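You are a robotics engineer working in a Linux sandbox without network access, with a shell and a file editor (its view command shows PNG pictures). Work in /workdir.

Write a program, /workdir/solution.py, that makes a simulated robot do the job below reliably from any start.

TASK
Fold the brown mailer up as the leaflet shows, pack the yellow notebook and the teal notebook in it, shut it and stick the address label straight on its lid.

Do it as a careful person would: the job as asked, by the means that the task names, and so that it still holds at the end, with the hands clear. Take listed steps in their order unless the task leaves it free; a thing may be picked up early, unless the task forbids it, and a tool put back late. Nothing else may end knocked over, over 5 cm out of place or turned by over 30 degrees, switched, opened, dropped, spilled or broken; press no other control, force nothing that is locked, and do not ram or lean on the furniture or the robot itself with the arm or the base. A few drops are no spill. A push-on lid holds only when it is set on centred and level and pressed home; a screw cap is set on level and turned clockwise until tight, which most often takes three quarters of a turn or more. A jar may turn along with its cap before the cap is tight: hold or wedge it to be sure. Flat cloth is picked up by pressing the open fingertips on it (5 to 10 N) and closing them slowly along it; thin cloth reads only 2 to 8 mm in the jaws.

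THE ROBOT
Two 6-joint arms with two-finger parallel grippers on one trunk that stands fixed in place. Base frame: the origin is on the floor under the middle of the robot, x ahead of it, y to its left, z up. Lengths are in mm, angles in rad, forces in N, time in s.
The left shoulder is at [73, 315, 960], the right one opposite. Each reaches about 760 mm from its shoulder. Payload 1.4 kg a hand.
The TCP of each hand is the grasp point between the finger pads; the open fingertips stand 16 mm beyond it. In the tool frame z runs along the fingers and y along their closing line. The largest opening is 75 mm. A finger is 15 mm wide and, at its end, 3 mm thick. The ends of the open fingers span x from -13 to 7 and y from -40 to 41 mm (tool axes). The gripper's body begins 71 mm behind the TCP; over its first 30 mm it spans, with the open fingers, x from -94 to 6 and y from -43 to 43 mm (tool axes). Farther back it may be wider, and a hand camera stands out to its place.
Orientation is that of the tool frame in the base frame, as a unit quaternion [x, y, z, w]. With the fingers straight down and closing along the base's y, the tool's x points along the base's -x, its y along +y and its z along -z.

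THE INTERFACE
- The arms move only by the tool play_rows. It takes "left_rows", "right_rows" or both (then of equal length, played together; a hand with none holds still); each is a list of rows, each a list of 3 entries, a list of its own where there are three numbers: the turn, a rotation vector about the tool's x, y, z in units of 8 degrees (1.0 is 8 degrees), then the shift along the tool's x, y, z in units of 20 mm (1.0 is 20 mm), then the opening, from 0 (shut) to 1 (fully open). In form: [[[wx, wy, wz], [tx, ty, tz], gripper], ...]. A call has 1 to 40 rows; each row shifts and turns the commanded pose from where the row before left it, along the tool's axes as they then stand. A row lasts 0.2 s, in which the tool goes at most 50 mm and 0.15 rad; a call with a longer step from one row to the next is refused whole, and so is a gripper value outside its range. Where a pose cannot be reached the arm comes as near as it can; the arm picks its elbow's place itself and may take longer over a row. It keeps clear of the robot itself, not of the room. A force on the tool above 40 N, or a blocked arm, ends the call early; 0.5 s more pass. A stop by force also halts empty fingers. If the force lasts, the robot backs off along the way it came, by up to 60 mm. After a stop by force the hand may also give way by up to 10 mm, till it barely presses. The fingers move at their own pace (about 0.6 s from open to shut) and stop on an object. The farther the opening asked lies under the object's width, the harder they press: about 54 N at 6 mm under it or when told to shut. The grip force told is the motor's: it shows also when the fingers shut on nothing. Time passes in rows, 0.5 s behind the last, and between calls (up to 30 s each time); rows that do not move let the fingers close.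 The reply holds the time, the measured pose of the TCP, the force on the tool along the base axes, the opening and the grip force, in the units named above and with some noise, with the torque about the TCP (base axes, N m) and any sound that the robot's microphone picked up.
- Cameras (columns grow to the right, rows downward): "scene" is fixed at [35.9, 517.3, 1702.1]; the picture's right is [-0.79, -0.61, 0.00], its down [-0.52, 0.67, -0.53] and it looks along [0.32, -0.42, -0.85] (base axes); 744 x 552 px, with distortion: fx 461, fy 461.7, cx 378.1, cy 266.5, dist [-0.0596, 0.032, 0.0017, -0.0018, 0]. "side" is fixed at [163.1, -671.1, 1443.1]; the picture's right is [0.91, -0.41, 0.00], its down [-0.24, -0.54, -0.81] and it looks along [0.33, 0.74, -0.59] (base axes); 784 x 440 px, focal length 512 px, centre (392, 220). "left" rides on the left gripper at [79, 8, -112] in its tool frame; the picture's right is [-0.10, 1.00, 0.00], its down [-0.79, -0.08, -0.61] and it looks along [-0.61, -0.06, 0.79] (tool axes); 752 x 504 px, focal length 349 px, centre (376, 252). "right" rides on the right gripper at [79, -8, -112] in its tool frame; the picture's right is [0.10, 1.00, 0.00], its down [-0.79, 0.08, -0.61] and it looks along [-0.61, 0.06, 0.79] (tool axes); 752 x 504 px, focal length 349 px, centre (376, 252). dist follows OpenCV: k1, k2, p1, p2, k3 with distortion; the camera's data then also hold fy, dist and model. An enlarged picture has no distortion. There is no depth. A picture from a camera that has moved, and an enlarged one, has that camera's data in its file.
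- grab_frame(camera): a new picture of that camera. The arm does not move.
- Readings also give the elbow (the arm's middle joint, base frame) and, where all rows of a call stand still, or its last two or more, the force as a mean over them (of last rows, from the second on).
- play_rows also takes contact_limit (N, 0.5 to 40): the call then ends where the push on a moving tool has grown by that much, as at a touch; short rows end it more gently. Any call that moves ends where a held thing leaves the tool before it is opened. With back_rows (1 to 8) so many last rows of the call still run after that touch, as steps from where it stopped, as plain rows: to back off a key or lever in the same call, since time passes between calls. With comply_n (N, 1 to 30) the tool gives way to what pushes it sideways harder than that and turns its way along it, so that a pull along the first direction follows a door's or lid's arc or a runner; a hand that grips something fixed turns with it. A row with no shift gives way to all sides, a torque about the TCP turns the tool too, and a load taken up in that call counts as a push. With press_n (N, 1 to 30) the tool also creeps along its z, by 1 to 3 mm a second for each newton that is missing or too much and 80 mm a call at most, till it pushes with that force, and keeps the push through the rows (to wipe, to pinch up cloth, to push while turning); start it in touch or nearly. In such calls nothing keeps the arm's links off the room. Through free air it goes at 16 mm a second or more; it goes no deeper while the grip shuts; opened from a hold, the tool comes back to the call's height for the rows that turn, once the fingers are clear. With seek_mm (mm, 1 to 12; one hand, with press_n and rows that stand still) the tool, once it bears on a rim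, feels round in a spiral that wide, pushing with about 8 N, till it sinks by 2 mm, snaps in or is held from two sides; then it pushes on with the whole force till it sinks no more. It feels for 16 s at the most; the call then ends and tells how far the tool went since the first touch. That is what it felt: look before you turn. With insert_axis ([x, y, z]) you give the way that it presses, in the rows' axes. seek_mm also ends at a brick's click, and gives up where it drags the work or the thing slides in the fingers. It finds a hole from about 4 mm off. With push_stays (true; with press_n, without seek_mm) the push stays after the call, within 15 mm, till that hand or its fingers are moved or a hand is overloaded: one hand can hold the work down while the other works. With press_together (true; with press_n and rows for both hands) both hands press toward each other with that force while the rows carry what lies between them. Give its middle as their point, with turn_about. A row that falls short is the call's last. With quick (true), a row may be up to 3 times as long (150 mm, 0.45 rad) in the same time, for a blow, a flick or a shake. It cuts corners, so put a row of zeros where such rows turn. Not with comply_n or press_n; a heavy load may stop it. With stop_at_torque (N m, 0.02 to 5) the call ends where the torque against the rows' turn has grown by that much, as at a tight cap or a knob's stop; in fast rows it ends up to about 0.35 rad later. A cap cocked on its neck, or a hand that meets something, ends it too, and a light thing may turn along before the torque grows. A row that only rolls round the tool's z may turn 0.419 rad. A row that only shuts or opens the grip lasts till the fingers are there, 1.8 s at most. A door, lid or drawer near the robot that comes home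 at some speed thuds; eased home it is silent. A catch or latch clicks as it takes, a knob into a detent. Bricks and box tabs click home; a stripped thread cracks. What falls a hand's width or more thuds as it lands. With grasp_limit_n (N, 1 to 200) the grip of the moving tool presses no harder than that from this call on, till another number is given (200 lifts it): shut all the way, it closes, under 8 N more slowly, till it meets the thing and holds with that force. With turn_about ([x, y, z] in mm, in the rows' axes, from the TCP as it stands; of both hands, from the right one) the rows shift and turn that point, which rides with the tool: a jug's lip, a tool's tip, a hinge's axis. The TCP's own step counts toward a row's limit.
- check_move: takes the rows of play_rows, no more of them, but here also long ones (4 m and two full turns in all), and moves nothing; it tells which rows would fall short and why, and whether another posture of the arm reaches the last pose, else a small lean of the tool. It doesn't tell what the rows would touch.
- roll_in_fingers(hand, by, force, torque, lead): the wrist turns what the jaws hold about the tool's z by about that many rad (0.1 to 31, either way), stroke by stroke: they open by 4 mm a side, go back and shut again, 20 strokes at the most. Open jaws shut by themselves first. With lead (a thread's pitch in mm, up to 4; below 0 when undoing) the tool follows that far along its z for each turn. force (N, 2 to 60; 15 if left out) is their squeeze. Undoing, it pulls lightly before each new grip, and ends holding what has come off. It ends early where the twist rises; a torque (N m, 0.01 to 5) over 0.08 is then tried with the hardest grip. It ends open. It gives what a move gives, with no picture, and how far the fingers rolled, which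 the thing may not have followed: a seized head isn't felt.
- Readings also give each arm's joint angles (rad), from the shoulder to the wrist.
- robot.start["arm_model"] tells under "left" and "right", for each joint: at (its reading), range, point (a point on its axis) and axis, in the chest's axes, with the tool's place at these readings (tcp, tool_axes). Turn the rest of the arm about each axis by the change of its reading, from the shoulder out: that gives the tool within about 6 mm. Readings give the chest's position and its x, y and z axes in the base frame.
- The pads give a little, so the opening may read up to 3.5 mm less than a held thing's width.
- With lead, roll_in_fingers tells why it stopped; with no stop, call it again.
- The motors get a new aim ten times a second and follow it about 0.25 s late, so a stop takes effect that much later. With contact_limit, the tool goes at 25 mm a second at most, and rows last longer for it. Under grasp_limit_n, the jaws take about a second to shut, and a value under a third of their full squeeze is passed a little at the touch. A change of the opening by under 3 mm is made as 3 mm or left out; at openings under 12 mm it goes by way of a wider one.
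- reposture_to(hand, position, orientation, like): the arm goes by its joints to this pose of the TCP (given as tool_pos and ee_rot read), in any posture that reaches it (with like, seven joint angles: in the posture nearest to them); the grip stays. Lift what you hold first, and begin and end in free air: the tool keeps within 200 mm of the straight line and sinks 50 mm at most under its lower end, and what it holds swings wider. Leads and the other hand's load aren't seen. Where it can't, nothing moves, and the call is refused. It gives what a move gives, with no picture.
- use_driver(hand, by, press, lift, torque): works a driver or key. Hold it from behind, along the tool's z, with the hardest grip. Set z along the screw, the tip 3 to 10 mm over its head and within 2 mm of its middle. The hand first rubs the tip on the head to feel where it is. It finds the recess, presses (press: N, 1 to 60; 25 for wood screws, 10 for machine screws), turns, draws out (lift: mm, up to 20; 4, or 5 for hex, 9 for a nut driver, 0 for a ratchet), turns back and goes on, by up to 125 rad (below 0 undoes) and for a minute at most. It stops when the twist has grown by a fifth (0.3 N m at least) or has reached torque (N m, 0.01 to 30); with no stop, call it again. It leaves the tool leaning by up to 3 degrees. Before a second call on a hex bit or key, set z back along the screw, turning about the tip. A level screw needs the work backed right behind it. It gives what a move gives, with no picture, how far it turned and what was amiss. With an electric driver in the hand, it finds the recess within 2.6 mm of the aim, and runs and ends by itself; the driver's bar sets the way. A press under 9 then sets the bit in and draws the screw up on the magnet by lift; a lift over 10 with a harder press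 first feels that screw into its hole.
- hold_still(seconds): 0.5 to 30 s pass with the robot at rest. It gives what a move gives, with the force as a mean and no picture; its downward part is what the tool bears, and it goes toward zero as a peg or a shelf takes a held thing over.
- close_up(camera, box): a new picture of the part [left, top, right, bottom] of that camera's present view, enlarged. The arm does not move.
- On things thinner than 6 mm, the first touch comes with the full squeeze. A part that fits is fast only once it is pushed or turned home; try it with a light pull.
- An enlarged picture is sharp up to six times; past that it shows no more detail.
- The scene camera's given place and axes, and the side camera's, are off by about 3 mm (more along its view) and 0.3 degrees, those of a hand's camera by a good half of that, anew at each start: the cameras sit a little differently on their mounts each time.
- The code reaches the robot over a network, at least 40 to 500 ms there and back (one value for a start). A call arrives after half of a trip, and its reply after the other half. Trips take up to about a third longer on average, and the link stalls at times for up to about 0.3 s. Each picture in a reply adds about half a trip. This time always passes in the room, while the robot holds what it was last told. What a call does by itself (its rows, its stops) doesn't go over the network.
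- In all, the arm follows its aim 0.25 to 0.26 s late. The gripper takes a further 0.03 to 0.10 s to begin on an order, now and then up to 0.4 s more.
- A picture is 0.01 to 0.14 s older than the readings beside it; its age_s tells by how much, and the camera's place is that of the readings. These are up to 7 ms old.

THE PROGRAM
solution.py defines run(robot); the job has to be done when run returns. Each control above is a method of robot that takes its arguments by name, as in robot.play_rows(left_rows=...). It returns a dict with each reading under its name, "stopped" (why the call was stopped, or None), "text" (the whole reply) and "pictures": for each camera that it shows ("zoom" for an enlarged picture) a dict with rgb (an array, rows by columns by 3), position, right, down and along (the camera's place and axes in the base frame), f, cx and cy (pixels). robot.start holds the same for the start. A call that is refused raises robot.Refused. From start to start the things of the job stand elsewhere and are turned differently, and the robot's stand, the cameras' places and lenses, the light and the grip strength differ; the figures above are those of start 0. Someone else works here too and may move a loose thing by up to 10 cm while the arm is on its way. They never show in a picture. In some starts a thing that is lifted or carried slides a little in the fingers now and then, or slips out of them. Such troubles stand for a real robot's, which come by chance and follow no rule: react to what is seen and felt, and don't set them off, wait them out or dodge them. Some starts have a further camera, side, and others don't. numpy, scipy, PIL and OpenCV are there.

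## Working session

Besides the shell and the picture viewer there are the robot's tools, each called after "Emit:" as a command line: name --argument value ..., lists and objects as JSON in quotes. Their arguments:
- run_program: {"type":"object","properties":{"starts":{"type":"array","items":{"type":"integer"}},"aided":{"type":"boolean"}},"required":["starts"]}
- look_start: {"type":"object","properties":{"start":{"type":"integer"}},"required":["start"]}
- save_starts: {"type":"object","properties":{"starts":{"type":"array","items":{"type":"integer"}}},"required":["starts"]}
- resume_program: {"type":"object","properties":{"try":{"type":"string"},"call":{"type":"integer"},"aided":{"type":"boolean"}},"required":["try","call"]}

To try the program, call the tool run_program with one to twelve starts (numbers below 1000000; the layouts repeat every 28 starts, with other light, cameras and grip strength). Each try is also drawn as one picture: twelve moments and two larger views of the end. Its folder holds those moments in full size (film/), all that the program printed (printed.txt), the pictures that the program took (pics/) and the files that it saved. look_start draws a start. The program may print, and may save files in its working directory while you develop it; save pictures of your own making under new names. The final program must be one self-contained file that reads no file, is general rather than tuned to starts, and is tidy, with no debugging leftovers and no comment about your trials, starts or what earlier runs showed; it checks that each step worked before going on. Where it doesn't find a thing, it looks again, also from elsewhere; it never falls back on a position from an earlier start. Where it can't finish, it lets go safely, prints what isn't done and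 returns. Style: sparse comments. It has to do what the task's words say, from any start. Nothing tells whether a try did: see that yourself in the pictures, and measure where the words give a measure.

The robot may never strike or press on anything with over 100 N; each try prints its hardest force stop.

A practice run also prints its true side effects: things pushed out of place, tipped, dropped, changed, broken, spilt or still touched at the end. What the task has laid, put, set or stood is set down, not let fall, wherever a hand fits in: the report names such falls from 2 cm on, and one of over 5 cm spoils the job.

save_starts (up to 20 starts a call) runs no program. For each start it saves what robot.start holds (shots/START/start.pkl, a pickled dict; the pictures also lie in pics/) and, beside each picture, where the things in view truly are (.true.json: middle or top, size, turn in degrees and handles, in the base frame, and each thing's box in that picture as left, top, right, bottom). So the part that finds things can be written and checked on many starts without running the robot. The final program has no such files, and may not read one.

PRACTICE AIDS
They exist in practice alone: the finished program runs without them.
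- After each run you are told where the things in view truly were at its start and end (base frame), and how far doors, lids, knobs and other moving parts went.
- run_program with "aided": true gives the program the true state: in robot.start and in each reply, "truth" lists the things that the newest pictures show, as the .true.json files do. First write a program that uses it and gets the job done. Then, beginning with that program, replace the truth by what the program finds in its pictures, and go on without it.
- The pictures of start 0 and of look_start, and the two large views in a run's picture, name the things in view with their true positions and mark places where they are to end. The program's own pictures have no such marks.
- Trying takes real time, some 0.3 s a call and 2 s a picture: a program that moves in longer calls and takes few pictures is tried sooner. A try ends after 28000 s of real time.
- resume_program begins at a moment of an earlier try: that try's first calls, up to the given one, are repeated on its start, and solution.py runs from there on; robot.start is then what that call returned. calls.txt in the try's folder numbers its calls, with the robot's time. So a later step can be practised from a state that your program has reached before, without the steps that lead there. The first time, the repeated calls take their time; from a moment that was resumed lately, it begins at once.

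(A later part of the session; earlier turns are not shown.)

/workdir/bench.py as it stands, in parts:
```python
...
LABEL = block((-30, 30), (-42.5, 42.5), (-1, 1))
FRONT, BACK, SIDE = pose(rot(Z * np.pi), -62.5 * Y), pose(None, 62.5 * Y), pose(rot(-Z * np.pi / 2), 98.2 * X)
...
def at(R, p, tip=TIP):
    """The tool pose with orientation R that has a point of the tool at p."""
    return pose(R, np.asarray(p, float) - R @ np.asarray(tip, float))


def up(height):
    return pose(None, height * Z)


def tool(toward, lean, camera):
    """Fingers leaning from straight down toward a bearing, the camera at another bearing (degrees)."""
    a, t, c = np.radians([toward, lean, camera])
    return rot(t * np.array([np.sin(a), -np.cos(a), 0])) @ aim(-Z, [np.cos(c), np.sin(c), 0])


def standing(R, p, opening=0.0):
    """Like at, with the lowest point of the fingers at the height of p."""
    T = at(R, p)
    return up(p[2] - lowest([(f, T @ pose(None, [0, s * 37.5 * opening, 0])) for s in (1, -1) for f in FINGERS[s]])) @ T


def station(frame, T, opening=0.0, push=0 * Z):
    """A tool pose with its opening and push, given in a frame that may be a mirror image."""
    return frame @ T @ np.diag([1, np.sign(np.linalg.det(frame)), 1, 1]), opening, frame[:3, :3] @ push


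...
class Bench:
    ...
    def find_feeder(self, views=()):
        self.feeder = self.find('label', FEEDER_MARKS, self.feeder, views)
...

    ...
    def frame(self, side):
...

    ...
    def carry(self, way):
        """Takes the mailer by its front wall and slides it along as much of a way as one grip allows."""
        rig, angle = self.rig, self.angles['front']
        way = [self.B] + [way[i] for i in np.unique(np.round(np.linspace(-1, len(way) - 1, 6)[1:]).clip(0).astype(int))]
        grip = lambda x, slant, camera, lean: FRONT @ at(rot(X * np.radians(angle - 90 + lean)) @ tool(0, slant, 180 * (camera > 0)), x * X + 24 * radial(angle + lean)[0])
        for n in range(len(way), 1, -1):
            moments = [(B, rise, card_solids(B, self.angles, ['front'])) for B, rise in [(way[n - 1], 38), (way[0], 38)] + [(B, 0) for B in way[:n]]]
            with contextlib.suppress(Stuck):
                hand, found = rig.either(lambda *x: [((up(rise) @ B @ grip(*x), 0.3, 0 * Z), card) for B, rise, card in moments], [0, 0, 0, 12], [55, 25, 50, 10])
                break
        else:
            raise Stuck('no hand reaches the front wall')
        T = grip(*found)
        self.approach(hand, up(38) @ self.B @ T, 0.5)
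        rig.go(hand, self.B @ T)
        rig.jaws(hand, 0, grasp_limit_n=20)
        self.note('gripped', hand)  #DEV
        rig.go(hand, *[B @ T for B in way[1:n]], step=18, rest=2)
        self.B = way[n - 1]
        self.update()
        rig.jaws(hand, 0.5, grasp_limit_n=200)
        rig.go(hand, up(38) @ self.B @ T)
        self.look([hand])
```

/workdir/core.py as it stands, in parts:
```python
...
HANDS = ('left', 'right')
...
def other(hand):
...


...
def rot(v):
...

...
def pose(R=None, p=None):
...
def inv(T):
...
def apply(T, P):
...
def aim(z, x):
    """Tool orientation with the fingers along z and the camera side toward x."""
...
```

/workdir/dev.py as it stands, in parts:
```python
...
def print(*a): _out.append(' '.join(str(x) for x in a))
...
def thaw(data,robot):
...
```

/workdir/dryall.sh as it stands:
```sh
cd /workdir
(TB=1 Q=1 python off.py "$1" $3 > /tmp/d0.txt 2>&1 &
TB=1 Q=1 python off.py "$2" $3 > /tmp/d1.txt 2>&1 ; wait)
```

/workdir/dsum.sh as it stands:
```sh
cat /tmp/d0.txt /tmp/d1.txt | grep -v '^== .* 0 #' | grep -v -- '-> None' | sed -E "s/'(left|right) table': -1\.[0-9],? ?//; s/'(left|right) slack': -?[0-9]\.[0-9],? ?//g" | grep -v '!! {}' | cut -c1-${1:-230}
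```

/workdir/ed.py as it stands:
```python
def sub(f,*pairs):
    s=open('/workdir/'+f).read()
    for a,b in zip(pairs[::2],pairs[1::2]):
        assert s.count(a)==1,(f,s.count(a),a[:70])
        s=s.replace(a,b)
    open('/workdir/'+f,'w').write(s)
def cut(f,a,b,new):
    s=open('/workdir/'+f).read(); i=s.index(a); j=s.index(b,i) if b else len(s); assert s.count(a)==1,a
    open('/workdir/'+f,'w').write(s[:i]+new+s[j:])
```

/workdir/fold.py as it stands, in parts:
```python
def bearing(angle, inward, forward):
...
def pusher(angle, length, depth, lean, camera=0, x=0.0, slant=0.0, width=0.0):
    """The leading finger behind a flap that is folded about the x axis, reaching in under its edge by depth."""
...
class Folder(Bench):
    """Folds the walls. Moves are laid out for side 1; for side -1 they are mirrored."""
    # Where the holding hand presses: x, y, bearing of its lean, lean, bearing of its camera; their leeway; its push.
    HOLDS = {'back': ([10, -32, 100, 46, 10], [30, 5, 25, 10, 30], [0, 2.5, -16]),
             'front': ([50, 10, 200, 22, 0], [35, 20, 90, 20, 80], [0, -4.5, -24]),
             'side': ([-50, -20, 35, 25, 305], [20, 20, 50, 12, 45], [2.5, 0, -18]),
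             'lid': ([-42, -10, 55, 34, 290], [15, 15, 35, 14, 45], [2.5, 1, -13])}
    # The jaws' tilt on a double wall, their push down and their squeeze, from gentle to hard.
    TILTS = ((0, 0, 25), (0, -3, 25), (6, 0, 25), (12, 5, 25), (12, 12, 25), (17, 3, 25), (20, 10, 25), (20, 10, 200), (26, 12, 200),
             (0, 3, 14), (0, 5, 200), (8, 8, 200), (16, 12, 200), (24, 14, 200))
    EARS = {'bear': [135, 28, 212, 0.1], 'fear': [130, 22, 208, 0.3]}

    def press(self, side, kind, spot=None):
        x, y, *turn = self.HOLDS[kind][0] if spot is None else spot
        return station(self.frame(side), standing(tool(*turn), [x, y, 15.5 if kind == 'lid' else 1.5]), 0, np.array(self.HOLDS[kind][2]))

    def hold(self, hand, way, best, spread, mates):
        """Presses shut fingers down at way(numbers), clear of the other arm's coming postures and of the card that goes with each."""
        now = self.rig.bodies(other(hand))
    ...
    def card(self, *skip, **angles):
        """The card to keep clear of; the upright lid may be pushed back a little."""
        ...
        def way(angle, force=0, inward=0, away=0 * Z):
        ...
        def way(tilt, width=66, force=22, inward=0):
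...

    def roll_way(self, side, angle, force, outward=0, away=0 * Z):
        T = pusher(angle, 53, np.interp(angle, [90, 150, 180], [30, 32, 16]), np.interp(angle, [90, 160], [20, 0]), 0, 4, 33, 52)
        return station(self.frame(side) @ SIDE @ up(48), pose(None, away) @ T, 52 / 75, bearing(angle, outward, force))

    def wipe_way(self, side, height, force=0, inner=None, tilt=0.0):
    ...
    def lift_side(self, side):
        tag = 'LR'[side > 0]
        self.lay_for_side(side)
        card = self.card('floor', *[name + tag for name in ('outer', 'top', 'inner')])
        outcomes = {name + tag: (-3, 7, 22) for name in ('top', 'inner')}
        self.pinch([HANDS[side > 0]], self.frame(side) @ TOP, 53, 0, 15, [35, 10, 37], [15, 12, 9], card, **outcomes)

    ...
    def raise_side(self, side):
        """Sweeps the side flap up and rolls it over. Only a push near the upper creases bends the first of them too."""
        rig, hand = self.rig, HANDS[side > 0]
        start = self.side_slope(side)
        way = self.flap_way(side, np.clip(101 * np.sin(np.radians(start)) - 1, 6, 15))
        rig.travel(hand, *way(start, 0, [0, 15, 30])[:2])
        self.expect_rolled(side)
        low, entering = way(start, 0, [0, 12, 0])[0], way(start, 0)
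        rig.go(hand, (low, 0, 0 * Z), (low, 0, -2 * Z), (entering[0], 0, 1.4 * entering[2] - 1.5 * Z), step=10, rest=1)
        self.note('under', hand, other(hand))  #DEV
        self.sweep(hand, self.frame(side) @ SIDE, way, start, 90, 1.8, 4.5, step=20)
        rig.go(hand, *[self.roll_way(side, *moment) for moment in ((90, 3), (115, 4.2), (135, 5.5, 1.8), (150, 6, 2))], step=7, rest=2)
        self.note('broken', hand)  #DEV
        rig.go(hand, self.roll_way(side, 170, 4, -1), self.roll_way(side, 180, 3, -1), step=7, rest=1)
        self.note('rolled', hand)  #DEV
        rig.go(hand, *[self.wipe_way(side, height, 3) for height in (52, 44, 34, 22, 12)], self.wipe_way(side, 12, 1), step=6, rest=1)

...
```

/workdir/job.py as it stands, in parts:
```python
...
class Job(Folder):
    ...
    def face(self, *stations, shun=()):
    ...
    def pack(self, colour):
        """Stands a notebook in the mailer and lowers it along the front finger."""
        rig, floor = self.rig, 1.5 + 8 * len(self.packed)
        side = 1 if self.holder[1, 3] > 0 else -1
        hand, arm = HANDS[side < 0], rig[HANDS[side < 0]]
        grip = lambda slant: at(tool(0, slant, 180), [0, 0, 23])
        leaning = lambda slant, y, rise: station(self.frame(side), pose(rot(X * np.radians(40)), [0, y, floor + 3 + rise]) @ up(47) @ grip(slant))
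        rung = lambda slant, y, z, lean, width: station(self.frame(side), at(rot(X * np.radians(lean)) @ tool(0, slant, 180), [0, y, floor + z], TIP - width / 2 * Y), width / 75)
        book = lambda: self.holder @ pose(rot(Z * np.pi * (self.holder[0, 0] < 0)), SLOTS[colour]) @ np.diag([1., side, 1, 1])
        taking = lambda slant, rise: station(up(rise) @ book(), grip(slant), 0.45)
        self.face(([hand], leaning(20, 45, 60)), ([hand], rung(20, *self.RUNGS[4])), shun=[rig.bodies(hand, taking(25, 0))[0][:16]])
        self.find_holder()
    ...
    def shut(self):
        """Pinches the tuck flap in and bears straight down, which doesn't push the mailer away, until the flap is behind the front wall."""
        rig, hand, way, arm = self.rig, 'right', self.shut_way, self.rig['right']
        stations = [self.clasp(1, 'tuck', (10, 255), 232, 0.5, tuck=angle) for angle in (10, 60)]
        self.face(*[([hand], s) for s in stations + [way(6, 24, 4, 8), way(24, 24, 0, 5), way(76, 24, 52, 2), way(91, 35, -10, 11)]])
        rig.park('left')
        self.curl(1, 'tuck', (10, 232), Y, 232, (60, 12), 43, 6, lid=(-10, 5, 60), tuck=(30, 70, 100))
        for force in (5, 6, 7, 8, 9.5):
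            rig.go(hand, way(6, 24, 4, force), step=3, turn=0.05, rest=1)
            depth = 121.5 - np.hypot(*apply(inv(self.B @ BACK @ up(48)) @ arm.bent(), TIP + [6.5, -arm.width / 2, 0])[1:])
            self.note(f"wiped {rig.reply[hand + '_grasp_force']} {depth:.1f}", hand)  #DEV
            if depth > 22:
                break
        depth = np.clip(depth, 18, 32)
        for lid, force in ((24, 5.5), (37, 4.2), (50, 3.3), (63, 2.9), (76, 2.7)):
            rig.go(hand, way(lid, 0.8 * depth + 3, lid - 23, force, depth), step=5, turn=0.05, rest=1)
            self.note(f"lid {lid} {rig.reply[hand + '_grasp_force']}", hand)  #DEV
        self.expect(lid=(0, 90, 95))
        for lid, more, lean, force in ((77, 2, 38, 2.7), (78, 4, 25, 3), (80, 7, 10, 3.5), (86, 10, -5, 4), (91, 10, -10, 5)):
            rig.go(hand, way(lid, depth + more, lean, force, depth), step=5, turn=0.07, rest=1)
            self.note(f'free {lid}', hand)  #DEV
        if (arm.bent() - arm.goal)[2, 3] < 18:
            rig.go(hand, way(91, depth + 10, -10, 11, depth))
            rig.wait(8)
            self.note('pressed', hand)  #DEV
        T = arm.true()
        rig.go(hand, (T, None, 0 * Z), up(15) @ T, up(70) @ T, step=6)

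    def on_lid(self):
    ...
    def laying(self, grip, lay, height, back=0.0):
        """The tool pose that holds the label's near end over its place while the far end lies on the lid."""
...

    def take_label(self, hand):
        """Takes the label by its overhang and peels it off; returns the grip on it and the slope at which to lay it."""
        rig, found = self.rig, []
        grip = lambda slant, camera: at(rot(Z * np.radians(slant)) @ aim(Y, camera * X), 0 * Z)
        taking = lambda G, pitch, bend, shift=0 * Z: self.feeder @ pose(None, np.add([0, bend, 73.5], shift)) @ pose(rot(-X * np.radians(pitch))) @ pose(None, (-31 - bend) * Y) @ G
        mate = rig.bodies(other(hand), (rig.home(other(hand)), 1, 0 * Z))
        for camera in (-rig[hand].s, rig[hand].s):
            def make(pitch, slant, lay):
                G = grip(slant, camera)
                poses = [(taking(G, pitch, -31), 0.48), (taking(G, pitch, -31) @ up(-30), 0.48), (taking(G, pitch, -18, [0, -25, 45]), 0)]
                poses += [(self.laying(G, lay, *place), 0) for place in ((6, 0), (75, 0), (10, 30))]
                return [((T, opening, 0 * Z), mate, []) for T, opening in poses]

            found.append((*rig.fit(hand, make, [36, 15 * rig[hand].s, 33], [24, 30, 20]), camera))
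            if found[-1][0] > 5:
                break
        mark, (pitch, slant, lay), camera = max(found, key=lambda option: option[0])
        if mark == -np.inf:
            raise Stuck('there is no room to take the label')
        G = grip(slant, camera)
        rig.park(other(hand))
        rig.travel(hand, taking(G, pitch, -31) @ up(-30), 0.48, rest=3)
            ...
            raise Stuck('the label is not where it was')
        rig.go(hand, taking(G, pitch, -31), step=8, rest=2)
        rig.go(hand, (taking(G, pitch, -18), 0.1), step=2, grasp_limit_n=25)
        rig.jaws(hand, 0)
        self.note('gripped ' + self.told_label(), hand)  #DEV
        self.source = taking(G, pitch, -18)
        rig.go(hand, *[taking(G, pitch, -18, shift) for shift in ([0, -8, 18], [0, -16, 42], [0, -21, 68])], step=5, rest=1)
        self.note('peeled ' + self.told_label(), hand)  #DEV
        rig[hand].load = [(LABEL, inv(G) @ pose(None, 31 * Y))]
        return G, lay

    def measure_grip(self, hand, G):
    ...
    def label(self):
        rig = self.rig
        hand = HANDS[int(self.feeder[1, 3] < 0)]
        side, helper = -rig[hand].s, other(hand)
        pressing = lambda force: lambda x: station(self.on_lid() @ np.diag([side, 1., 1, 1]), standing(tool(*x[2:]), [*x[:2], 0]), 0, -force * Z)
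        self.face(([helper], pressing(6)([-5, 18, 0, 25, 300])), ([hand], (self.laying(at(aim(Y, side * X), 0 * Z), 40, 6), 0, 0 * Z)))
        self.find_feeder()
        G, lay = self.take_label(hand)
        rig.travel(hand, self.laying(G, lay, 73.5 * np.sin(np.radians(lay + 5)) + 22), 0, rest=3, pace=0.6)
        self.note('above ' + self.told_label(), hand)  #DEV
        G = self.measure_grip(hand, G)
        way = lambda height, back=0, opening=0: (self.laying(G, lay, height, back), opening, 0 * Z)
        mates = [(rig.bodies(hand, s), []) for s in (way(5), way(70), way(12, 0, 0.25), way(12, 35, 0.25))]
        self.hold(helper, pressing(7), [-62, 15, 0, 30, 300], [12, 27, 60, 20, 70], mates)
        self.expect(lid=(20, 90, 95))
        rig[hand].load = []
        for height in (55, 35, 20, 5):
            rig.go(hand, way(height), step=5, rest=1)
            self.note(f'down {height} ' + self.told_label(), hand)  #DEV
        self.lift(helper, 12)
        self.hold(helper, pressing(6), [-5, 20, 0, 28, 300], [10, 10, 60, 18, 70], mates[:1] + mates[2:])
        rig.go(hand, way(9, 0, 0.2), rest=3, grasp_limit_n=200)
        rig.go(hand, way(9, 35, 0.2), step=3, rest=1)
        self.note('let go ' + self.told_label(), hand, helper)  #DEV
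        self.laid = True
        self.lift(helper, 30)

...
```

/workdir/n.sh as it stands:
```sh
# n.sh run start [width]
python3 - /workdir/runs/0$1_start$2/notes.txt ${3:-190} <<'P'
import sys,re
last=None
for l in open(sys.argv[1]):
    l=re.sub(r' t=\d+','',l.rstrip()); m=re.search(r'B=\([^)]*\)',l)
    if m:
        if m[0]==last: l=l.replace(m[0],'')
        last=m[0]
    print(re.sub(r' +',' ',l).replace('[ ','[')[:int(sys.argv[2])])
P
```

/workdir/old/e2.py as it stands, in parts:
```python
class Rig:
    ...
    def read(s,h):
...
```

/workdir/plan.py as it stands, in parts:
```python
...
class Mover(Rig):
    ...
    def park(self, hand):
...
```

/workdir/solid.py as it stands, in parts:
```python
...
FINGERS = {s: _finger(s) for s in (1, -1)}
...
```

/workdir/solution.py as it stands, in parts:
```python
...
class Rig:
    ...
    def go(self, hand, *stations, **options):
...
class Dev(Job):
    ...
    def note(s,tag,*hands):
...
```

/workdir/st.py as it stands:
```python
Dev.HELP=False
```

```bash
cd /workdir && cat > /tmp/e1.py <<'E'
import sys; sys.path.insert(0,'/workdir')
from ed import *
sub('fold.py',"""    TILTS = ((0, 0, 25), (0, -3, 25), (6, 0, 25), (12, 5, 25), (12, 12, 25), (17, 3, 25), (20, 10, 25), (20, 10, 200), (26, 12, 200),
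             (0, 3, 14), (0, 5, 200), (8, 8, 200), (16, 12, 200), (24, 14, 200))
""","""    TILTS = ((0, 0, 25), (0, -3, 25), (6, 0, 25), (12, 5, 25), (12, 12, 25), (17, 3, 25), (20, 10, 25), (20, 10, 200), (26, 12, 200))
""")
sub('fold.py',"[2.5, 1, -13])}","[1.1, 0.6, -13])}")
sub('fold.py',"card = self.card('floor', *[name + tag for name in ('outer', 'top', 'inner')])",
 "card = self.card('floor', *[name + tag for name in ('outer', 'top', 'inner')], back=self.angles['back'] - 4 * (not self.locked))")
sub('fold.py',"15, [35, 10, 37], [15, 12, 9], card","15, [35, 14, 32], [18, 16, 3], card")
sub('fold.py',"""    def roll_way(self, side, angle, force, outward=0, away=0 * Z):
        T = pusher(angle, 53, np.interp(angle, [90, 150, 180], [30, 32, 16]), np.interp(angle, [90, 160], [20, 0]), 0, 4, 33, 52)
        return station(self.frame(side) @ SIDE @ up(48), pose(None, away) @ T, 52 / 75, bearing(angle, outward, force))
""","""    def roll_way(self, side, angle, force, inward=0, deeper=0):
        T = pusher(angle, 53, np.interp(angle, [90, 150, 180], [30, 32, 16]) + deeper, np.interp(angle, [90, 160], [20, 0]), 0, 4, 33, 52)
        return station(self.frame(side) @ SIDE @ up(48), T, 52 / 75, bearing(angle, inward, force))
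""")
sub('job.py',"""    def take_label(self, hand):
        \"\"\"Takes the label by its overhang and peels it off; returns the grip on it and the slope at which to lay it.\"\"\"
        rig, found = self.rig, []
        grip = lambda slant, camera: at(rot(Z * np.radians(slant)) @ aim(Y, camera * X), 0 * Z)
        taking = lambda G, pitch, bend, shift=0 * Z: self.feeder @ pose(None, np.add([0, bend, 73.5], shift)) @ pose(rot(-X * np.radians(pitch))) @ pose(None, (-31 - bend) * Y) @ G
        mate""","""    def taking(self, grip, pitch, bend, shift=0 * Z):
        \"\"\"The tool pose that holds the label's overhang, bent up from a line across it.\"\"\"
        return self.feeder @ pose(rot(-X * np.radians(pitch)), np.add([0, bend, 73.5], shift)) @ pose(None, (-31 - bend) * Y) @ grip

    def label_grip(self, *places):
        \"\"\"The hand, its grip, and the slopes at which it can take the label and bring it to some places over the lid.\"\"\"
        rig, hand, taking, found = self.rig, HANDS[int(self.feeder[1, 3] < 0)], self.taking, []
        grip = lambda slant, camera: at(rot(Z * np.radians(slant)) @ aim(Y, camera * X), 0 * Z)
        mate""")
sub('job.py',"for place in ((6, 0), (75, 0), (10, 30))]","for place in places]")
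sub('job.py',"[36, 15 * rig[hand].s, 33], [24, 30, 20]), camera))","[36, -15 * camera, 35], [24, 30, 20]), camera))")
sub('job.py',"""        G = grip(slant, camera)
        rig.park(other(hand))
""","""        return hand, grip(slant, camera), pitch, lay

    def label_room(self):
        \"\"\"What the hands must reach for labelling. The mailer is easier to turn while it is open.\"\"\"
        with contextlib.suppress(Stuck):
            hand, G, _, lay = self.label_grip()
            return [([hand], (self.laying(G, lay, height), 0, 0 * Z)) for height in (6, 75)]
        return []

    def take_label(self, hand, G, pitch):
        \"\"\"Takes the label by its overhang and peels it off.\"\"\"
        rig, taking = self.rig, self.taking
        rig.park(other(hand))
""")
sub('job.py',"""        rig[hand].load = [(LABEL, inv(G) @ pose(None, 31 * Y))]
        return G, lay
""","""        rig[hand].load = [(LABEL, inv(G) @ pose(None, 31 * Y))]
""")
sub('job.py',"""        hand = HANDS[int(self.feeder[1, 3] < 0)]
        side, helper = -rig[hand].s, other(hand)
        pressing = lambda force: lambda x: station(self.on_lid() @ np.diag([side, 1., 1, 1]), standing(tool(*x[2:]), [*x[:2], 0]), 0, -force * Z)
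        self.face(([helper], pressing(6)([-5, 18, 0, 25, 300])), ([hand], (self.laying(at(aim(Y, side * X), 0 * Z), 40, 6), 0, 0 * Z)))
        self.find_feeder()
        G, lay = self.take_label(hand)
""","""        self.find_feeder()
        side = 1 if self.feeder[1, 3] < 0 else -1
        helper = HANDS[side < 0]
        pressing = lambda force: lambda x: station(self.on_lid() @ np.diag([side, 1., 1, 1]), standing(tool(*x[2:]), [*x[:2], 0]), 0, -force * Z)
        try:
            hand, G, pitch, lay = self.label_grip((6, 0), (75, 0), (10, 30))
        except Stuck:
            self.face(([helper], pressing(6)([-5, 18, 0, 25, 300])), *self.label_room())
            raise
        self.take_label(hand, G, pitch)
""")
sub('job.py',"way(76, 24, 52, 2), way(91, 35, -10, 11)]])","way(76, 24, 52, 2), way(91, 35, -10, 11)]], *self.label_room())")
sub('job.py',"        rig, floor = self.rig, 1.5 + 8 * len(self.packed)\n","        rig, floor = self.rig, 1.5 + 8 * len(self.packed)\n")
E
python /tmp/e1.py && python mk.py st.py && cat > /tmp/r1.py <<'E'
import sys,glob,pickle
sys.path.insert(0,'/workdir'); sys.argv=sys.argv[:1]
from off import *
job=thaw(open(glob.glob('runs/074_start46/ck_6_*.pkl')[0],'rb').read(),None)[0]
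F=job.frame(1)@SIDE@up(48)
for ang,dp in ((90,0),(115,0),(135,0),(150,0),(170,0),(180,0),(90,6),(120,6),(135,6)):
    T,o,p=job.roll_way(1,ang,6,0,dp); T=inv(F)@T
    P=max([apply(T@pose(None,[0,s*26,0]),FINGERS[s][0].corners) for s in (1,-1)],key=lambda P:P[:,1].mean())
    P=P[np.argsort(P[:,2])][:4]
    print(ang,dp,[(round(-y,1),round(z,1)) for x,y,z in P],'r',np.hypot(*P[0,1:]).round(1))
E
python /tmp/r1.py; ls runs/074_start46/*.pkl; grep -n "def wing\|def " sight.py | head -40; sed -n 80,140p off.py
```

```text
90 0 [(np.float64(-54.3), np.float64(0.0)), (np.float64(-51.5), np.float64(1.0)), (np.float64(-56.6), np.float64(6.4)), (np.float64(-53.8), np.float64(7.4))] r 54.3
115 0 [(np.float64(-47.3), np.float64(4.5)), (np.float64(-44.3), np.float64(5.1)), (np.float64(-48.8), np.float64(11.1)), (np.float64(-45.9), np.float64(11.8))] r 47.5
135 0 [(np.float64(-42.5), np.float64(5.6)), (np.float64(-39.5), np.float64(6.0)), (np.float64(-43.3), np.float64(12.4)), (np.float64(-40.3), np.float64(12.7))] r 42.8
150 0 [(np.float64(-39.8), np.float64(5.4)), (np.float64(-36.8), np.float64(5.5)), (np.float64(-40.2), np.float64(12.2)), (np.float64(-37.2), np.float64(12.3))] r 40.2
170 0 [(np.float64(-26.6), np.float64(3.4)), (np.float64(-23.6), np.float64(3.4)), (np.float64(-26.6), np.float64(10.2)), (np.float64(-23.6), np.float64(10.2))] r 26.8
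180 0 [(np.float64(-20.5), np.float64(-1.5)), (np.float64(-17.5), np.float64(-1.5)), (np.float64(-20.5), np.float64(5.3)), (np.float64(-17.5), np.float64(5.3))] r 20.6
90 6 [(np.float64(-54.3), np.float64(-6.0)), (np.float64(-51.5), np.float64(-5.0)), (np.float64(-56.6), np.float64(0.4)), (np.float64(-53.8), np.float64(1.4))] r 54.7
120 6 [(np.float64(-49.0), np.float64(-0.3)), (np.float64(-46.0), np.float64(0.3)), (np.float64(-50.3), np.float64(6.4)), (np.float64(-47.4), np.float64(7.0))] r 49.0
135 6 [(np.float64(-46.7), np.float64(1.4)), (np.float64(-43.7), np.float64(1.7)), (np.float64(-47.6), np.float64(8.1)), (np.float64(-44.6), np.float64(8.5))] r 46.7
runs/074_start46/ck_0_73.pkl
runs/074_start46/ck_1_108.pkl
runs/074_start46/ck_2_162.pkl
runs/074_start46/ck_3_190.pkl
runs/074_start46/ck_4_211.pkl
runs/074_start46/ck_5_276.pkl
runs/074_start46/ck_6_297.pkl
runs/074_start46/log.pkl
runs/074_start46/shots.pkl
3:def across(view, P, along, out, T=None):
11:def match_outline(view, B, T, reach):
20:def align(view, B, reaches):
37:    def __init__(self, rig):
42:    def shoot(self, camera, around=None, size=260.0):
54:    def preview(self, camera, q=None):
58:    def mount(self, view, camera, q=None):
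68:    def place(self, view):
71:    def look_pose(self, hand, target, direction, distance, turn):
76:    def outlooks(self, hand, target, count, distances, slant=0.9):
89:    def peek(self, hands, target, worth, views=(), distances=(220, 380)):
105:    def regard(self, hand, T, marks, views=(), normal=Z, square=0.85):
109:        def worth(view):
115:    def scan(self, hand, views=()):
120:    def tour(self, hand, target, count):
130:    def fit_arm(self, hand, B, matches):
136:    def fit_all(self, B, matches):
140:        def unpack(x):
144:        def miss(x):
159:    def find_blank(self):
174:    def calibrate(self):
        rig=s.rig; s.B,s.holder,s.feeder=places(s.layout); s.update(); s.stock(); rig.things['feeder']=[(p,s.feeder) for p in FEEDER]; s.widen(rig.things['mailer']); rig.clear(); s.widen(rig.things['holder'])
        views=[s.eyes.shoot(c) for c in s.eyes.offsets]
        s.depth=max(s.depth,corners(rig.things['mailer'])[:,0].max()+10); rig.floor=TABLE; rig.rim=RIMS.get(s.layout) or table_edge(views)
        rig.depth=max(s.depth+25,s.holder[0,3]+125,s.feeder[0,3]+60); print('rim',rig.rim,'wall',round(rig.wall))
    def find(s,what,marks,T,views,*sight):
        hand=HANDS[int(T[1,3]<0)]; s.rig.park(other(hand)); v=s.eyes.regard(hand,T,marks,(),*sight); share=v.share(apply(T,np.vstack([P for *_,P in marks])))
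        if share<.9: print('    share',what,share)
        return T
    def track(s,views,shift,ranges):
        t=s.tracker(views,s.B,shift,ranges); t.spread=np.diag(t.foresee(views[0])[1]); t.count=t.foresee(views[0])[0]; return 1,t
    def looked(s,q,fit,views,sure):
        if fit.count<60: print('    few edges',fit.count)
        views.append(views[0]); fit.spread=np.eye(len(fit.spread))*.01
    def approach(s,*a): s.wary=False; Job.approach(s,*a)
    def check_grip(s,h): pass
    def let_go(s): raise SystemError
def dry(n,last=99):
    start=ut.start(n); PL.clear(); CM.clear(); FILM.clear(); job=Dry(Fake(start)); job.layout=n; job.cpu=time.process_time(); JOB[:]=[job]
    try:
        for k,step in enumerate(job.steps()):
            if k<=last: job.step(*step)
        job.begin('END',0)
    except (Stuck,SystemError) as e: print('STUCK',e,' '.join(re.findall(r'line \d+, in (\w+)',traceback.format_exc())[2:-3]))
    return job
if __name__=='__main__':
    Mover.fit=fit; Eyes.shoot=lambda e,c,*a:e.preview(c); polish=lambda v,m,T,*a:(1,T); likeness=lambda *a:1
    if os.environ.get('Q'): print=lambda *a:None if str(a[0]) in('fit','packed','resync') else builtins.print(*a,flush=True)
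    for n in eval('['+sys.argv[1]+']'):
        print('########',n); job=dry(n,int(sys.argv[2]) if len(sys.argv)>2 else 99)
    V=eval(os.environ.get('V','[(-60,25),(0,0),(-90,89)]'))
    if 'F' in os.environ: sheet([shot(*f,v) for f in eval('FILM['+os.environ['F']+']') for v in V],max(3,len(V)) if len(V)>1 else 4)
    elif BAD: sheet([shot(n,*b,job.B,v) for n,b in list(BAD.items())[:3] for v in V])
```

```bash
cd /workdir && sed -i 's/P=max(\[apply/P=min([apply/; s/key=lambda P:P\[:,1\].mean())/key=lambda P:-P[:,1].mean())/; s/\[(round(-y,1),round(z,1)) for/[(round(float(-y),1),round(float(z),1)) for/' /tmp/r1.py && python - <<'E'
s=open('/tmp/r1.py').read()
s=s.replace("P=min([apply(T@pose(None,[0,s*26,0]),FINGERS[s][0].corners) for s in (1,-1)],key=lambda P:-P[:,1].mean())","Ps=[apply(T@pose(None,[0,s*26,0]),FINGERS[s][0].corners) for s in (1,-1)]; print([p[:,1].mean().round() for p in Ps],end=' '); P=min(Ps,key=lambda P:np.hypot(*P[:,1:].T).min())")
open('/tmp/r1.py','w').write(s)
E
python /tmp/r1.py; grep -n "^TIP\|^TABLE" core.py model.py solid.py
```

```text
[np.float64(7.0), np.float64(60.0)] 90 0 [(-2.6, 18.8), (0.2, 19.8), (-5.0, 25.2), (-2.1, 26.2)] r 19.0
[np.float64(-5.0), np.float64(51.0)] 115 0 [(6.4, 16.7), (9.3, 17.4), (4.8, 23.4), (7.8, 24.0)] r 17.9
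[np.float64(-12.0), np.float64(44.0)] 135 0 [(12.1, 12.4), (15.1, 12.8), (11.3, 19.2), (14.2, 19.6)] r 17.4
[np.float64(-17.0), np.float64(40.0)] 150 0 [(15.1, 8.1), (18.1, 8.3), (14.8, 14.9), (17.8, 15.1)] r 17.2
[np.float64(-31.0), np.float64(26.0)] 170 0 [(-26.6, 3.4), (-23.6, 3.4), (-26.6, 10.2), (-23.6, 10.2)] r 26.8
[np.float64(-37.0), np.float64(20.0)] 180 0 [(-20.5, -1.5), (-17.5, -1.5), (-20.5, 5.3), (-17.5, 5.3)] r 20.6
[np.float64(7.0), np.float64(60.0)] 90 6 [(-2.6, 12.8), (0.2, 13.8), (-5.0, 19.2), (-2.1, 20.2)] r 13.1
[np.float64(-4.0), np.float64(52.0)] 120 6 [(5.0, 10.6), (7.9, 11.2), (3.6, 17.3), (6.5, 17.9)] r 11.7
[np.float64(-8.0), np.float64(48.0)] 135 6 [(7.9, 8.2), (10.8, 8.6), (7.0, 15.0), (10.0, 15.3)] r 11.4
core.py:15:TIP = np.array([0, 0, 16.])
core.py:16:TABLE = 760.0
```

```bash
cd /workdir && cat > /tmp/e2.py <<'E'
import sys; sys.path.insert(0,'/workdir')
from ed import *
sub('fold.py',"""        rig.go(hand, *[self.roll_way(side, *moment) for moment in ((90, 3), (115, 4.2), (135, 5.5, 1.8), (150, 6, 2))], step=7, rest=2)
        self.note('broken', hand)  #DEV
""","""        for stroke in (((90, 2, 1, 4), (105, 6.5, 0, 4), (120, 8.3, 0, 4), (132, 8.3, 1.2, 4)), ((105, 2, -1.5), (115, 4.2), (135, 5.5, 1.8), (150, 6, 2))):
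            rig.go(hand, *[self.roll_way(side, *moment) for moment in stroke], step=7, rest=2)
            self.note('broken', hand)  #DEV
""")
E
python /tmp/e2.py && python mk.py st.py && (nohup bash dryall.sh "3,26" "10,18" > /dev/null 2>&1 &) ; sleep 1; cd /workdir; python mk.py st.py 74 46 6; grep -c . solution.py; tail -3 solution.py | cut -c1-100
```

```text
try 074_start46 call 297
2150
Dev.HELP=False

STATE='eJztnXl4VMXS8AMJiwiKG+AeN2RRbgKBJCj0YR0IiyxhlQBZBpIQkpCFEESNgiwyAsqg4oKo6HWX61VErjrnuiIgoiACb
```

Emit:
resume_program --try "074_start46" --call 297 --aided true

```text
start 46: the program ran to its end; ended at 1380 s after 243 calls; force stops 0; side effects: none; picture: runs/075_start46/film.png
truly, at the start (base frame, mm): brown mailer middle [458.0, 233.0, 761.0], turned -157.0 degrees; yellow notebook middle [471.0, 473.0, 815.0], turned 0.0 degrees; brown mailer inside top [460.0, 230.0, 763.0], turned -157.0 degrees; teal notebook middle [500.0, 425.0, 815.0], turned 0.0 degrees; address label middle [375.0, -206.0, 835.0], turned -108.0 degrees; brown mailer right back ear middle [379.0, 107.0, 761.0], turned to 0.0 degrees (shut 90.0, open 0.0); brown mailer right inner wall middle [296.0, 164.0, 761.0], turned to 0.0 degrees (shut 90.0, open 0.0); brown mailer right wall top middle [320.0, 175.0, 761.0], turned to 0.0 degrees (shut 90.0, open 0.0); brown mailer right lid wing middle [430.0, 32.0, 761.0], turned to 0.0 degrees (shut 90.0, open 0.0); brown mailer right outer wall middle [345.0, 186.0, 761.0], turned to 0.0 degrees (shut 90.0, open 0.0); brown mailer right front ear middle [312.0, 264.0, 761.0], turned to -0.0 degrees (shut 90.0, open 0.0); sample holder middle [485.0, 449.0, 776.0], turned -58.0 degrees; brown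 mailer front wall middle [425.0, 313.0, 761.0], turned to 0.0 degrees (shut 90.0, open 0.0); brown mailer left front ear middle [538.0, 359.0, 761.0], turned to -0.0 degrees (shut 90.0, open 0.0); brown mailer back wall middle [492.0, 153.0, 761.0], turned to -0.0 degrees (shut 90.0, open 0.0); brown mailer lid middle [525.0, 75.0, 761.0], turned to -0.0 degrees (shut 90.0, open 0.0)
truly, at the end (base frame, mm): brown mailer middle [410.0, 50.0, 761.0], turned -88.0 degrees; yellow notebook middle [423.0, 45.0, 774.0], turned 2.0 degrees; brown mailer inside top [414.0, 51.0, 763.0], turned -88.0 degrees; teal notebook middle [423.0, 44.0, 767.0], turned 2.0 degrees; address label middle [405.0, 50.0, 809.0], turned -88.0 degrees; label feeder middle [413.0, -218.0, 797.0], turned -108.0 degrees; sample holder middle [485.0, 449.0, 776.0], turned -59.0 degrees; brown mailer left wall top middle [407.0, 146.0, 810.0], turned to 79.2 degrees (shut 90.0, open 0.0); brown mailer left front ear middle [371.0, 144.0, 785.0], turned to 89.5 degrees (shut 90.0, open 0.0); brown mailer left outer wall middle [407.0, 149.0, 786.0], turned to 89.5 degrees (shut 90.0, open 0.0); brown mailer left inner wall middle [407.0, 142.0, 787.0], turned to 99.8 degrees (shut 90.0, open 0.0); brown mailer left lid wing middle [406.0, 137.0, 790.0], turned to 92.2 degrees (shut 90.0, open 0.0); brown mailer left back ear middle [441.0, 146.0, 784.0], turned to 89.6 degrees (shut 90.0, open 0.0); brown mailer front wall middle [347.0, 49.0, 785.0], turned to 89.1 degrees (shut 90.0, open 0.0); brown mailer lid middle [410.0, 50.0, 807.0], turned to 90.8 degrees (shut 90.0, open 0.0); brown mailer tuck flap middle [350.0, 48.0, 784.0], turned to 88.7 degrees (shut 90.0, open 0.0)
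truly, parts that move: brown mailer right back ear turns from 90 (shut) to 0 (open) degrees: 0 at the start, -33.4 to 146.2 on the way, 89.6 at the end; brown mailer right inner wall turns from 90 (shut) to 0 (open) degrees: 0 at the start, -0.1 to 110.2 on the way, 98.4 at the end; brown mailer right wall top turns from 90 (shut) to 0 (open) degrees: 0 at the start, -0.2 to 98.2 on the way, 80.6 at the end; brown mailer right lid wing turns from 90 (shut) to 0 (open) degrees: 0 at the start, -1.6 to 153.4 on the way, 90.6 at the end; brown mailer right outer wall turns from 90 (shut) to 0 (open) degrees: 0 at the start, -0.1 to 90.7 on the way, 89.5 at the end; brown mailer right front ear turns from 90 (shut) to 0 (open) degrees: -0 at the start, -5.9 to 143.8 on the way, 89.5 at the end; brown mailer front wall turns from 90 (shut) to 0 (open) degrees: 0 at the start, 0 to 137.4 on the way, 89.1 at the end; brown mailer left front ear turns from 90 (shut) to 0 (open) degrees: -0 at the start, -5.9 to 151 on the way, 89.5 at the end
```

```bash
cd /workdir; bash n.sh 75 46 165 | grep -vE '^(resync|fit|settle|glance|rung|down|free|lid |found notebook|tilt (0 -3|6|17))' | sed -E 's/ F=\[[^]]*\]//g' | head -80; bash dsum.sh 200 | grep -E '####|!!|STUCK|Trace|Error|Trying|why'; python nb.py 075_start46
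```

```text
== fold a side wall 0 #297 real=676 cpu=1
ear #304 B=(404.1,51.3,-88.3) bearL=148 |l e=[-0.4 2.6 0.4] w=0
ear #308 fearL=151 bearL=86 |l e=[-2. -6.4 -2.7] w=0
look q=0.84 n=393 lesc err: x+2.1 #312 B=(404.0,51.4,-88.3) fearL=88
under #314 B=(404.3,51.2,-88.3) |l e=[-1.7 -5.6 -0.3] w=0 |r e=[2.1 -6.5 -5. ] w=0
sweep 28 lag 1 rho 90/92 R 1.8 #315 B=(404.3,51.0,-88.4) outerL=8 topL=8 innerL=36
sweep 48 lag 3 rho 86/89 R 1.9 #316 outerL=19 topL=12 innerL=43
sweep 65 lag -2 rho 83/84 R 2.4 #317 outerL=42 topL=13 innerL=48
sweep 87 lag -5 rho 73/71 R 2.0 #318 B=(404.2,51.2,-88.4) outerL=77 bearL=88 topL=8 innerL=36
sweep 90 lag -3 rho 69/68 R 1.4 #319 outerL=81 innerL=34
broken #320 fearL=90 outerL=90 bearL=90 topL=27 innerL=49 |l e=[15.3 -3.6 -1.2] w=52
broken #321 topL=28 innerL=56 |l e=[8.2 -3.8 -2. ] w=52
rolled #322 topL=49 innerL=55 |l e=[0.8 -2.7 -1.4] w=52
wiped #323 outerL=89 topL=95 innerL=62 |l e=[-1.3 -2. -1. ] w=27
tilt 0 0 25 #325 topL=70 innerL=111 |l e=[-0.4 -2.3 -0.6] w=9
 [328] heard: click .. heard: click, click
tilt 12 5 25 #328 topL=80 innerL=101 |l e=[1.9 -3. -2.1] w=12
ridge #333 outerL=90 innerL=100 |l e=[-3.1 -8.4 -3.8] w=0
look q=0.81 n=505 risc err: y+1.2 #340 B=(404.4,50.9,-88.6) front=91 back=89
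== pack the teal notebook 0 #341 real=802 cpu=10
gripped [-370.2 104.4 53.5] tilt90 #349 B=(404.5,51.1,-88.6) |l e=[0.3 -2.8 -3.2] w=6
above [8.2 12.8 104.5] tilt130 #353 |l e=[3.5 1.1 1.9] w=6
packed teal 1.0
look q=0.77 n=462 risc err: y+1.3 back-7.1 lid+9.5 wingR+2.2 #369 B=(410.8,51.4,-88.2)
== pack the yellow notebook 0 #370 real=858 cpu=14
gripped [-419.6 71.2 53.5] tilt90 #378 B=(411.2,51.3,-88.3) |l e=[-0.5 -0.7 -1.7] w=6
above [0.6 9.2 107.5] tilt129 #380 B=(410.9,51.3,-88.4) |l e=[-5.3 -2.4 -2.3] w=6
packed yellow 0.9974869
look q=0.84 n=400 risi err: x-1.3 y+2.5 back-2.5 lid+3.3 tuck-2.4 #393 B=(411.4,51.6,-88.5)
== fold a wing of the lid 0 #394 real=912 cpu=17
gripped #400 B=(411.7,51.6,-88.6) lid=-0 |l e=[-2.4 1.1 -0.7] w=2
twisted #401 wingL=110 |l e=[1.2 -2.3 -0.6] w=2
look q=0.85 n=435 lesi err: x+1.2 #407 wingL=61
arc #409 lid=-2 wingL=114 |l e=[8.4 -4.2 5.2] w=33
arc #410 wingL=141 |l e=[1. -0.6 3.9] w=19
wiped #411 lid=-0 wingL=155 |l e=[-2.9 -0.9 -0.1] w=20
nipped #413 |l e=[-2. -0.6 0.4] w=20
look q=0.88 n=506 lesi err: tuck-2.6 wingL-2.3 #421 B=(411.8,51.8,-88.6) lid=-2 wingL=92
== fold a wing of the lid 0 #422 real=1024 cpu=20
gripped #428 B=(411.8,51.4,-88.5) wingR=-2 |r e=[0.8 -0.6 -2.1] w=2
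twisted #429 wingR=111 |r e=[0.7 -1. -2.8] w=2
look q=0.81 n=420 risc err: y+1.2 #435 wingR=61
arc #437 wingR=116 |r e=[-9.3 -5.2 5.9] w=33
arc #438 B=(411.8,51.8,-88.6) wingR=143 lid=-0 |r e=[-1.8 -1.4 5.4] w=19
wiped #439 wingR=153 |r e=[0.8 -1.1 2.4] w=20
nipped #441 |r e=[0.5 -1.3 0.8] w=20
look q=0.82 n=566 risc err: x+2.6 y+1.5 #449 B=(411.7,51.5,-88.6) wingR=91
== bend the tuck flap 0 #450 real=1139 cpu=24
gripped #457 B=(411.8,51.4,-88.5) |r e=[1.2 -0.8 -0.9] w=2
twisted #458 lid=-4 tuck=87 |r e=[3.2 -0.4 1.6] w=2
look q=0.82 n=460 risi err: x-1.2 y+4.2 #467 B=(411.7,51.6,-88.6) back=90 lid=1 tuck=47
== shut the lid 0 #468 real=1197 cpu=28
arc #472 lid=10 tuck=113 |r e=[1.9 -14.8 -12.6] w=36
 [473] stopped in r .. stopped in row 6 (right hand): the held thing left the tool; the commanded pose is now the measured one
arc #474 B=(411.8,51.5,-88.3) lid=6 tuck=141 |r e=[1.6 -8.7 -1.2] w=20
wiped 1.1 27.3 #475 lid=8 tuck=143 |r e=[2.5 -1.6 -5.1] w=23
pressed #487 |r e=[2. 1.9 -2.7] w=36
look q=0.84 n=238 risi err: lid-6.7 #494 B=(408.5,50.8,-88.6)
== stick the label on 0 #495 real=1290 cpu=31
found label #497 [370. -204. 761.5] -105.7 [0.84] err [-2.4 1.6 0. ] 2.4
found label #499 [373.8 -202. 761.5] -108.0 [0.84, 0.78] err [1.3 3.6 0. ] 0.2
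found label near #501 [371.6 -205.9 762.7] -110.0 [0.39] err [-0.9 -0.4 1.2] -1.9
gripped L[255.2 -41.6 80.5] yaw-20 tilt1 #504 B=(408.4,50.6,-88.5) |r e=[-0.7 1.3 1. ] w=0
peeled L[247.5 -64.4 132.5] yaw-21 tilt31 #505 |r e=[2. 1.1 -0.3] w=0
above L[1.6 12.6 101.5] yaw0 tilt42 #506 B=(408.4,50.5,-88.4) |r e=[2.7 1.3 3.1] w=0
found label held #508 [426.6 50.2 859.9] -87.7 [0.75] err [5.5 0.9 -3.1] 0.5
let go L[-0. -4.8 47.5] yaw0 tilt2 #520 B=(407.9,50.4,-88.4) |r e=[2.4 2.4 -1.9] w=15 |l e=[-3.2 -3.8 -3.8] w=0
look q=0.84 n=341 lesi err: lid-7.2 #526 
== smooth the label down 0 #527 real=1420 cpu=41
dabbed L[0.2 -4.7 47.5] yaw0 tilt2 #531 B=(407.8,50.6,-88.4) |l e=[-2.4 0.2 -1.5] w=34
found label stuck #534 [405.6 50.1 811. ] -87.4 [1.0, 0.87, -4.65, 1.0] err [2.5 -0.3 2. ] 0.7
look q=0.82 n=370 lesi err: x+1.0 #538 B=(407.8,50.8,-88.6)
== END 0 #540 real=1453 cpu=42
L[0.4 -4.8 47.5] yaw0 tilt2[6.3 12.1 5.5] tilt180[5.3 12.1 12.5] tilt180 #540 B=(407.9,50.9,-88.5)
######## 3
    why left [55.   3.6 10.8 18.6] [{'j6': -13, 'card tuck': -19}, {'j4': 0, 'reach': -12}, {'reach': 7}, {}, {'card lid': -13, 'card tuck': -16, 'card wingL': -11}, {'card lid': -26, 'card tuck': -35
    pinched 3 !! {'right table': -2.5}
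    pinched 0.1 !! {'left table': -3.3}
    why right [ 14.5 -30.   44.6] [{'j4': -6, 'stand': -27, 'cmdstand': -25}, {'j6': -6, 'stand': -15, 'cmdstand': -14}, {'j6': -6}]
    why right [ 12.  -27.2  23.4] [{'j4': -6, 'stand': -21, 'cmdstand': -21}, {'j6': -6, 'stand': -12, 'cmdstand': -11}, {'j6': -5}, {}, {}, {'stand': -11, 'cmdstand': -10}]
######## 26
    why left [-50.   0.  28.] [{'twist': -21}, {'reach': -92}]
    under !! {'cmd stand': -0.4, 'left stand': -2.7}
    pinched 3 !! {'right table': -2.9}
    pinched 0.1 !! {'left table': -3.6}
    why right [ 53.5 -20.8  34. ] [{'feeder': 8}, {'j3': 9}, {'j6': 8}]
    why right [ 53.7 -21.7  39.9] [{'feeder': 8}, {'j3': 9}, {}, {}, {}, {}]
######## 10
    end !! {'right slack': -15.4}
    why left [ 55.  -14.5  27.6  15. ] [{'j6': 3}, {'j4': 3}, {'card fearL': 6}, {'card fearL': 6}, {'card fearL': 6}, {'card fearL': 6}, {'card fearL': 6, 'card wingL': 6}, {'j6': 3, 'card fearL': 6,
    why right [-5.9  6.5  6.3 13.5] [{'j4': -8, 'reach': -56}, {'reach': -111}, {'reach': -105}, {'reach': -79}, {'reach': -74}, {'reach': -69}, {'j4': 6, 'reach': -63}, {'j4': -1, 'reach': -48}]
    pinched 3 !! {'right table': -2.9}
    pinched 0.0 !! {'left table': -3.7}
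    why right [ 56.9 -17.8  32.3] [{'stand': 8, 'feeder': 8}, {'stand': 8}, {}]
    why right [ 57.3 -10.9  36.6] [{'stand': 8, 'feeder': 8}, {'stand': 8}, {}, {}, {}, {}]
    why right [57.9 45.  36.2] [{'j3': 9, 'feeder': 6}, {'stand': 6, 'cmdstand': 7, 'self': 9}, {}, {'j6': 9}, {}, {'j6': 6, 'stand': 6, 'cmdstand': 7}]
######## 18
    why left [52.2 -9.8 12.5 21.4] [{'j6': -3, 'card tuck': -15}, {'j4': -4, 'reach': 4}, {}, {}, {}, {'card wingL': -6}, {'card lid': -4, 'card tuck': 8, 'card wingL': -33}, {'j6': -3, 'card lid': -2
    why right [-11.3   9.1   3.5  16.2] [{'j4': -11, 'reach': -45, 'card tuck': 5}, {'reach': -112, 'card lid': -6, 'card tuck': -25}, {'reach': -105, 'card lid': -10, 'card tuck': -25}, {'reach': -72
    pinched 3 !! {'right table': -2.6}
    pinched 0.1 !! {'left table': -3.7}
075_start46
90 play_rows [('l', 2, [-2.0, -3.0, 1.0])] [ 3.8 14.5 12.5] [ 5.8 13.4  5.5] yaw 2.0 B [413.4  51.4]
114 play_rows [('l', 6, [-2.0, 1.0, 0.0])] [ 1.6 14.4 12.5] [ 4.6 13.3  5.5] yaw 2.0 B [413.6  51.2]
139 play_rows [('r', 20, [2.0, 1.0, 1.0])] [ 3.5 14.2 12.5] [ 5.5 13.1  4.5] yaw 2.0 B [413.7  51.1]
161 play_rows [('r', 33, [2.0, -2.0, 3.0])] [ 5.5 14.1 12.5] [ 5.5 13.1  5.5] yaw 2.0 B [413.7  51.1]
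```

```bash
cd /workdir && cat > /tmp/e3.py <<'E'
import sys; sys.path.insert(0,'/workdir')
from ed import *
sub('bench.py',"[0, 0, 0, 12], [55, 25, 50, 10])","[0, 0, 0, 0 if self.locked else 12], [55, 25, 50, 6 if self.locked else 10])")
E
python /tmp/e3.py; sleep 100; bash dsum.sh 200 | grep -E '####|STUCK|Trace|Error|Trying|END'; pgrep -f off.py; python mk.py st.py; tail -2 solution.py; python -c "
print([28*k+l for k,l in zip((1001,2345,777,5012,9876,15000,321,20202,30303,4444,12121,25252),(26,3,2,4,5,6,7,8,9,11,14,15))])"; cat mk.py
```

```text
######## 3
######## 26
######## 10
######## 18

STATE=''
[28054, 65663, 21758, 140340, 276533, 420006, 8995, 565664, 848493, 124443, 339402, 707071]
"""mk.py steps.py [run# [start] ck#]  -> solution.py"""
import sys,glob,base64
SRC='core model vis arm solid plan track sight bench fold job'.split()
def source(steps,ck=None):
    st=base64.b64encode(open(ck,'rb').read()).decode() if ck else ''
    return ''.join(open(f'/workdir/{f}.py').read() for f in SRC+['dev'])+open(steps).read()+f'\nSTATE={st!r}\n'
def find(args):
    if not args: return None
    run=f'runs/{int(args[0]):03d}_'+(f'start{args[1]}' if len(args)>2 else '*')
    return glob.glob(f'{run}/ck_{args[-1]}_*.pkl')[0]
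if __name__=='__main__':
    ck=find(sys.argv[2:]); open('solution.py','w').write(source(sys.argv[1],ck))
    if ck: print('try',ck.split('/')[1],'call',ck[:-4].split('_')[-1])
```

```bash
cd /workdir; (nohup bash dryall.sh "16,17,22,0,12,19,21" "23,24,25,1,13,20,27" > /dev/null 2>&1 &) ; sleep 2
```

```text
(no output)
```

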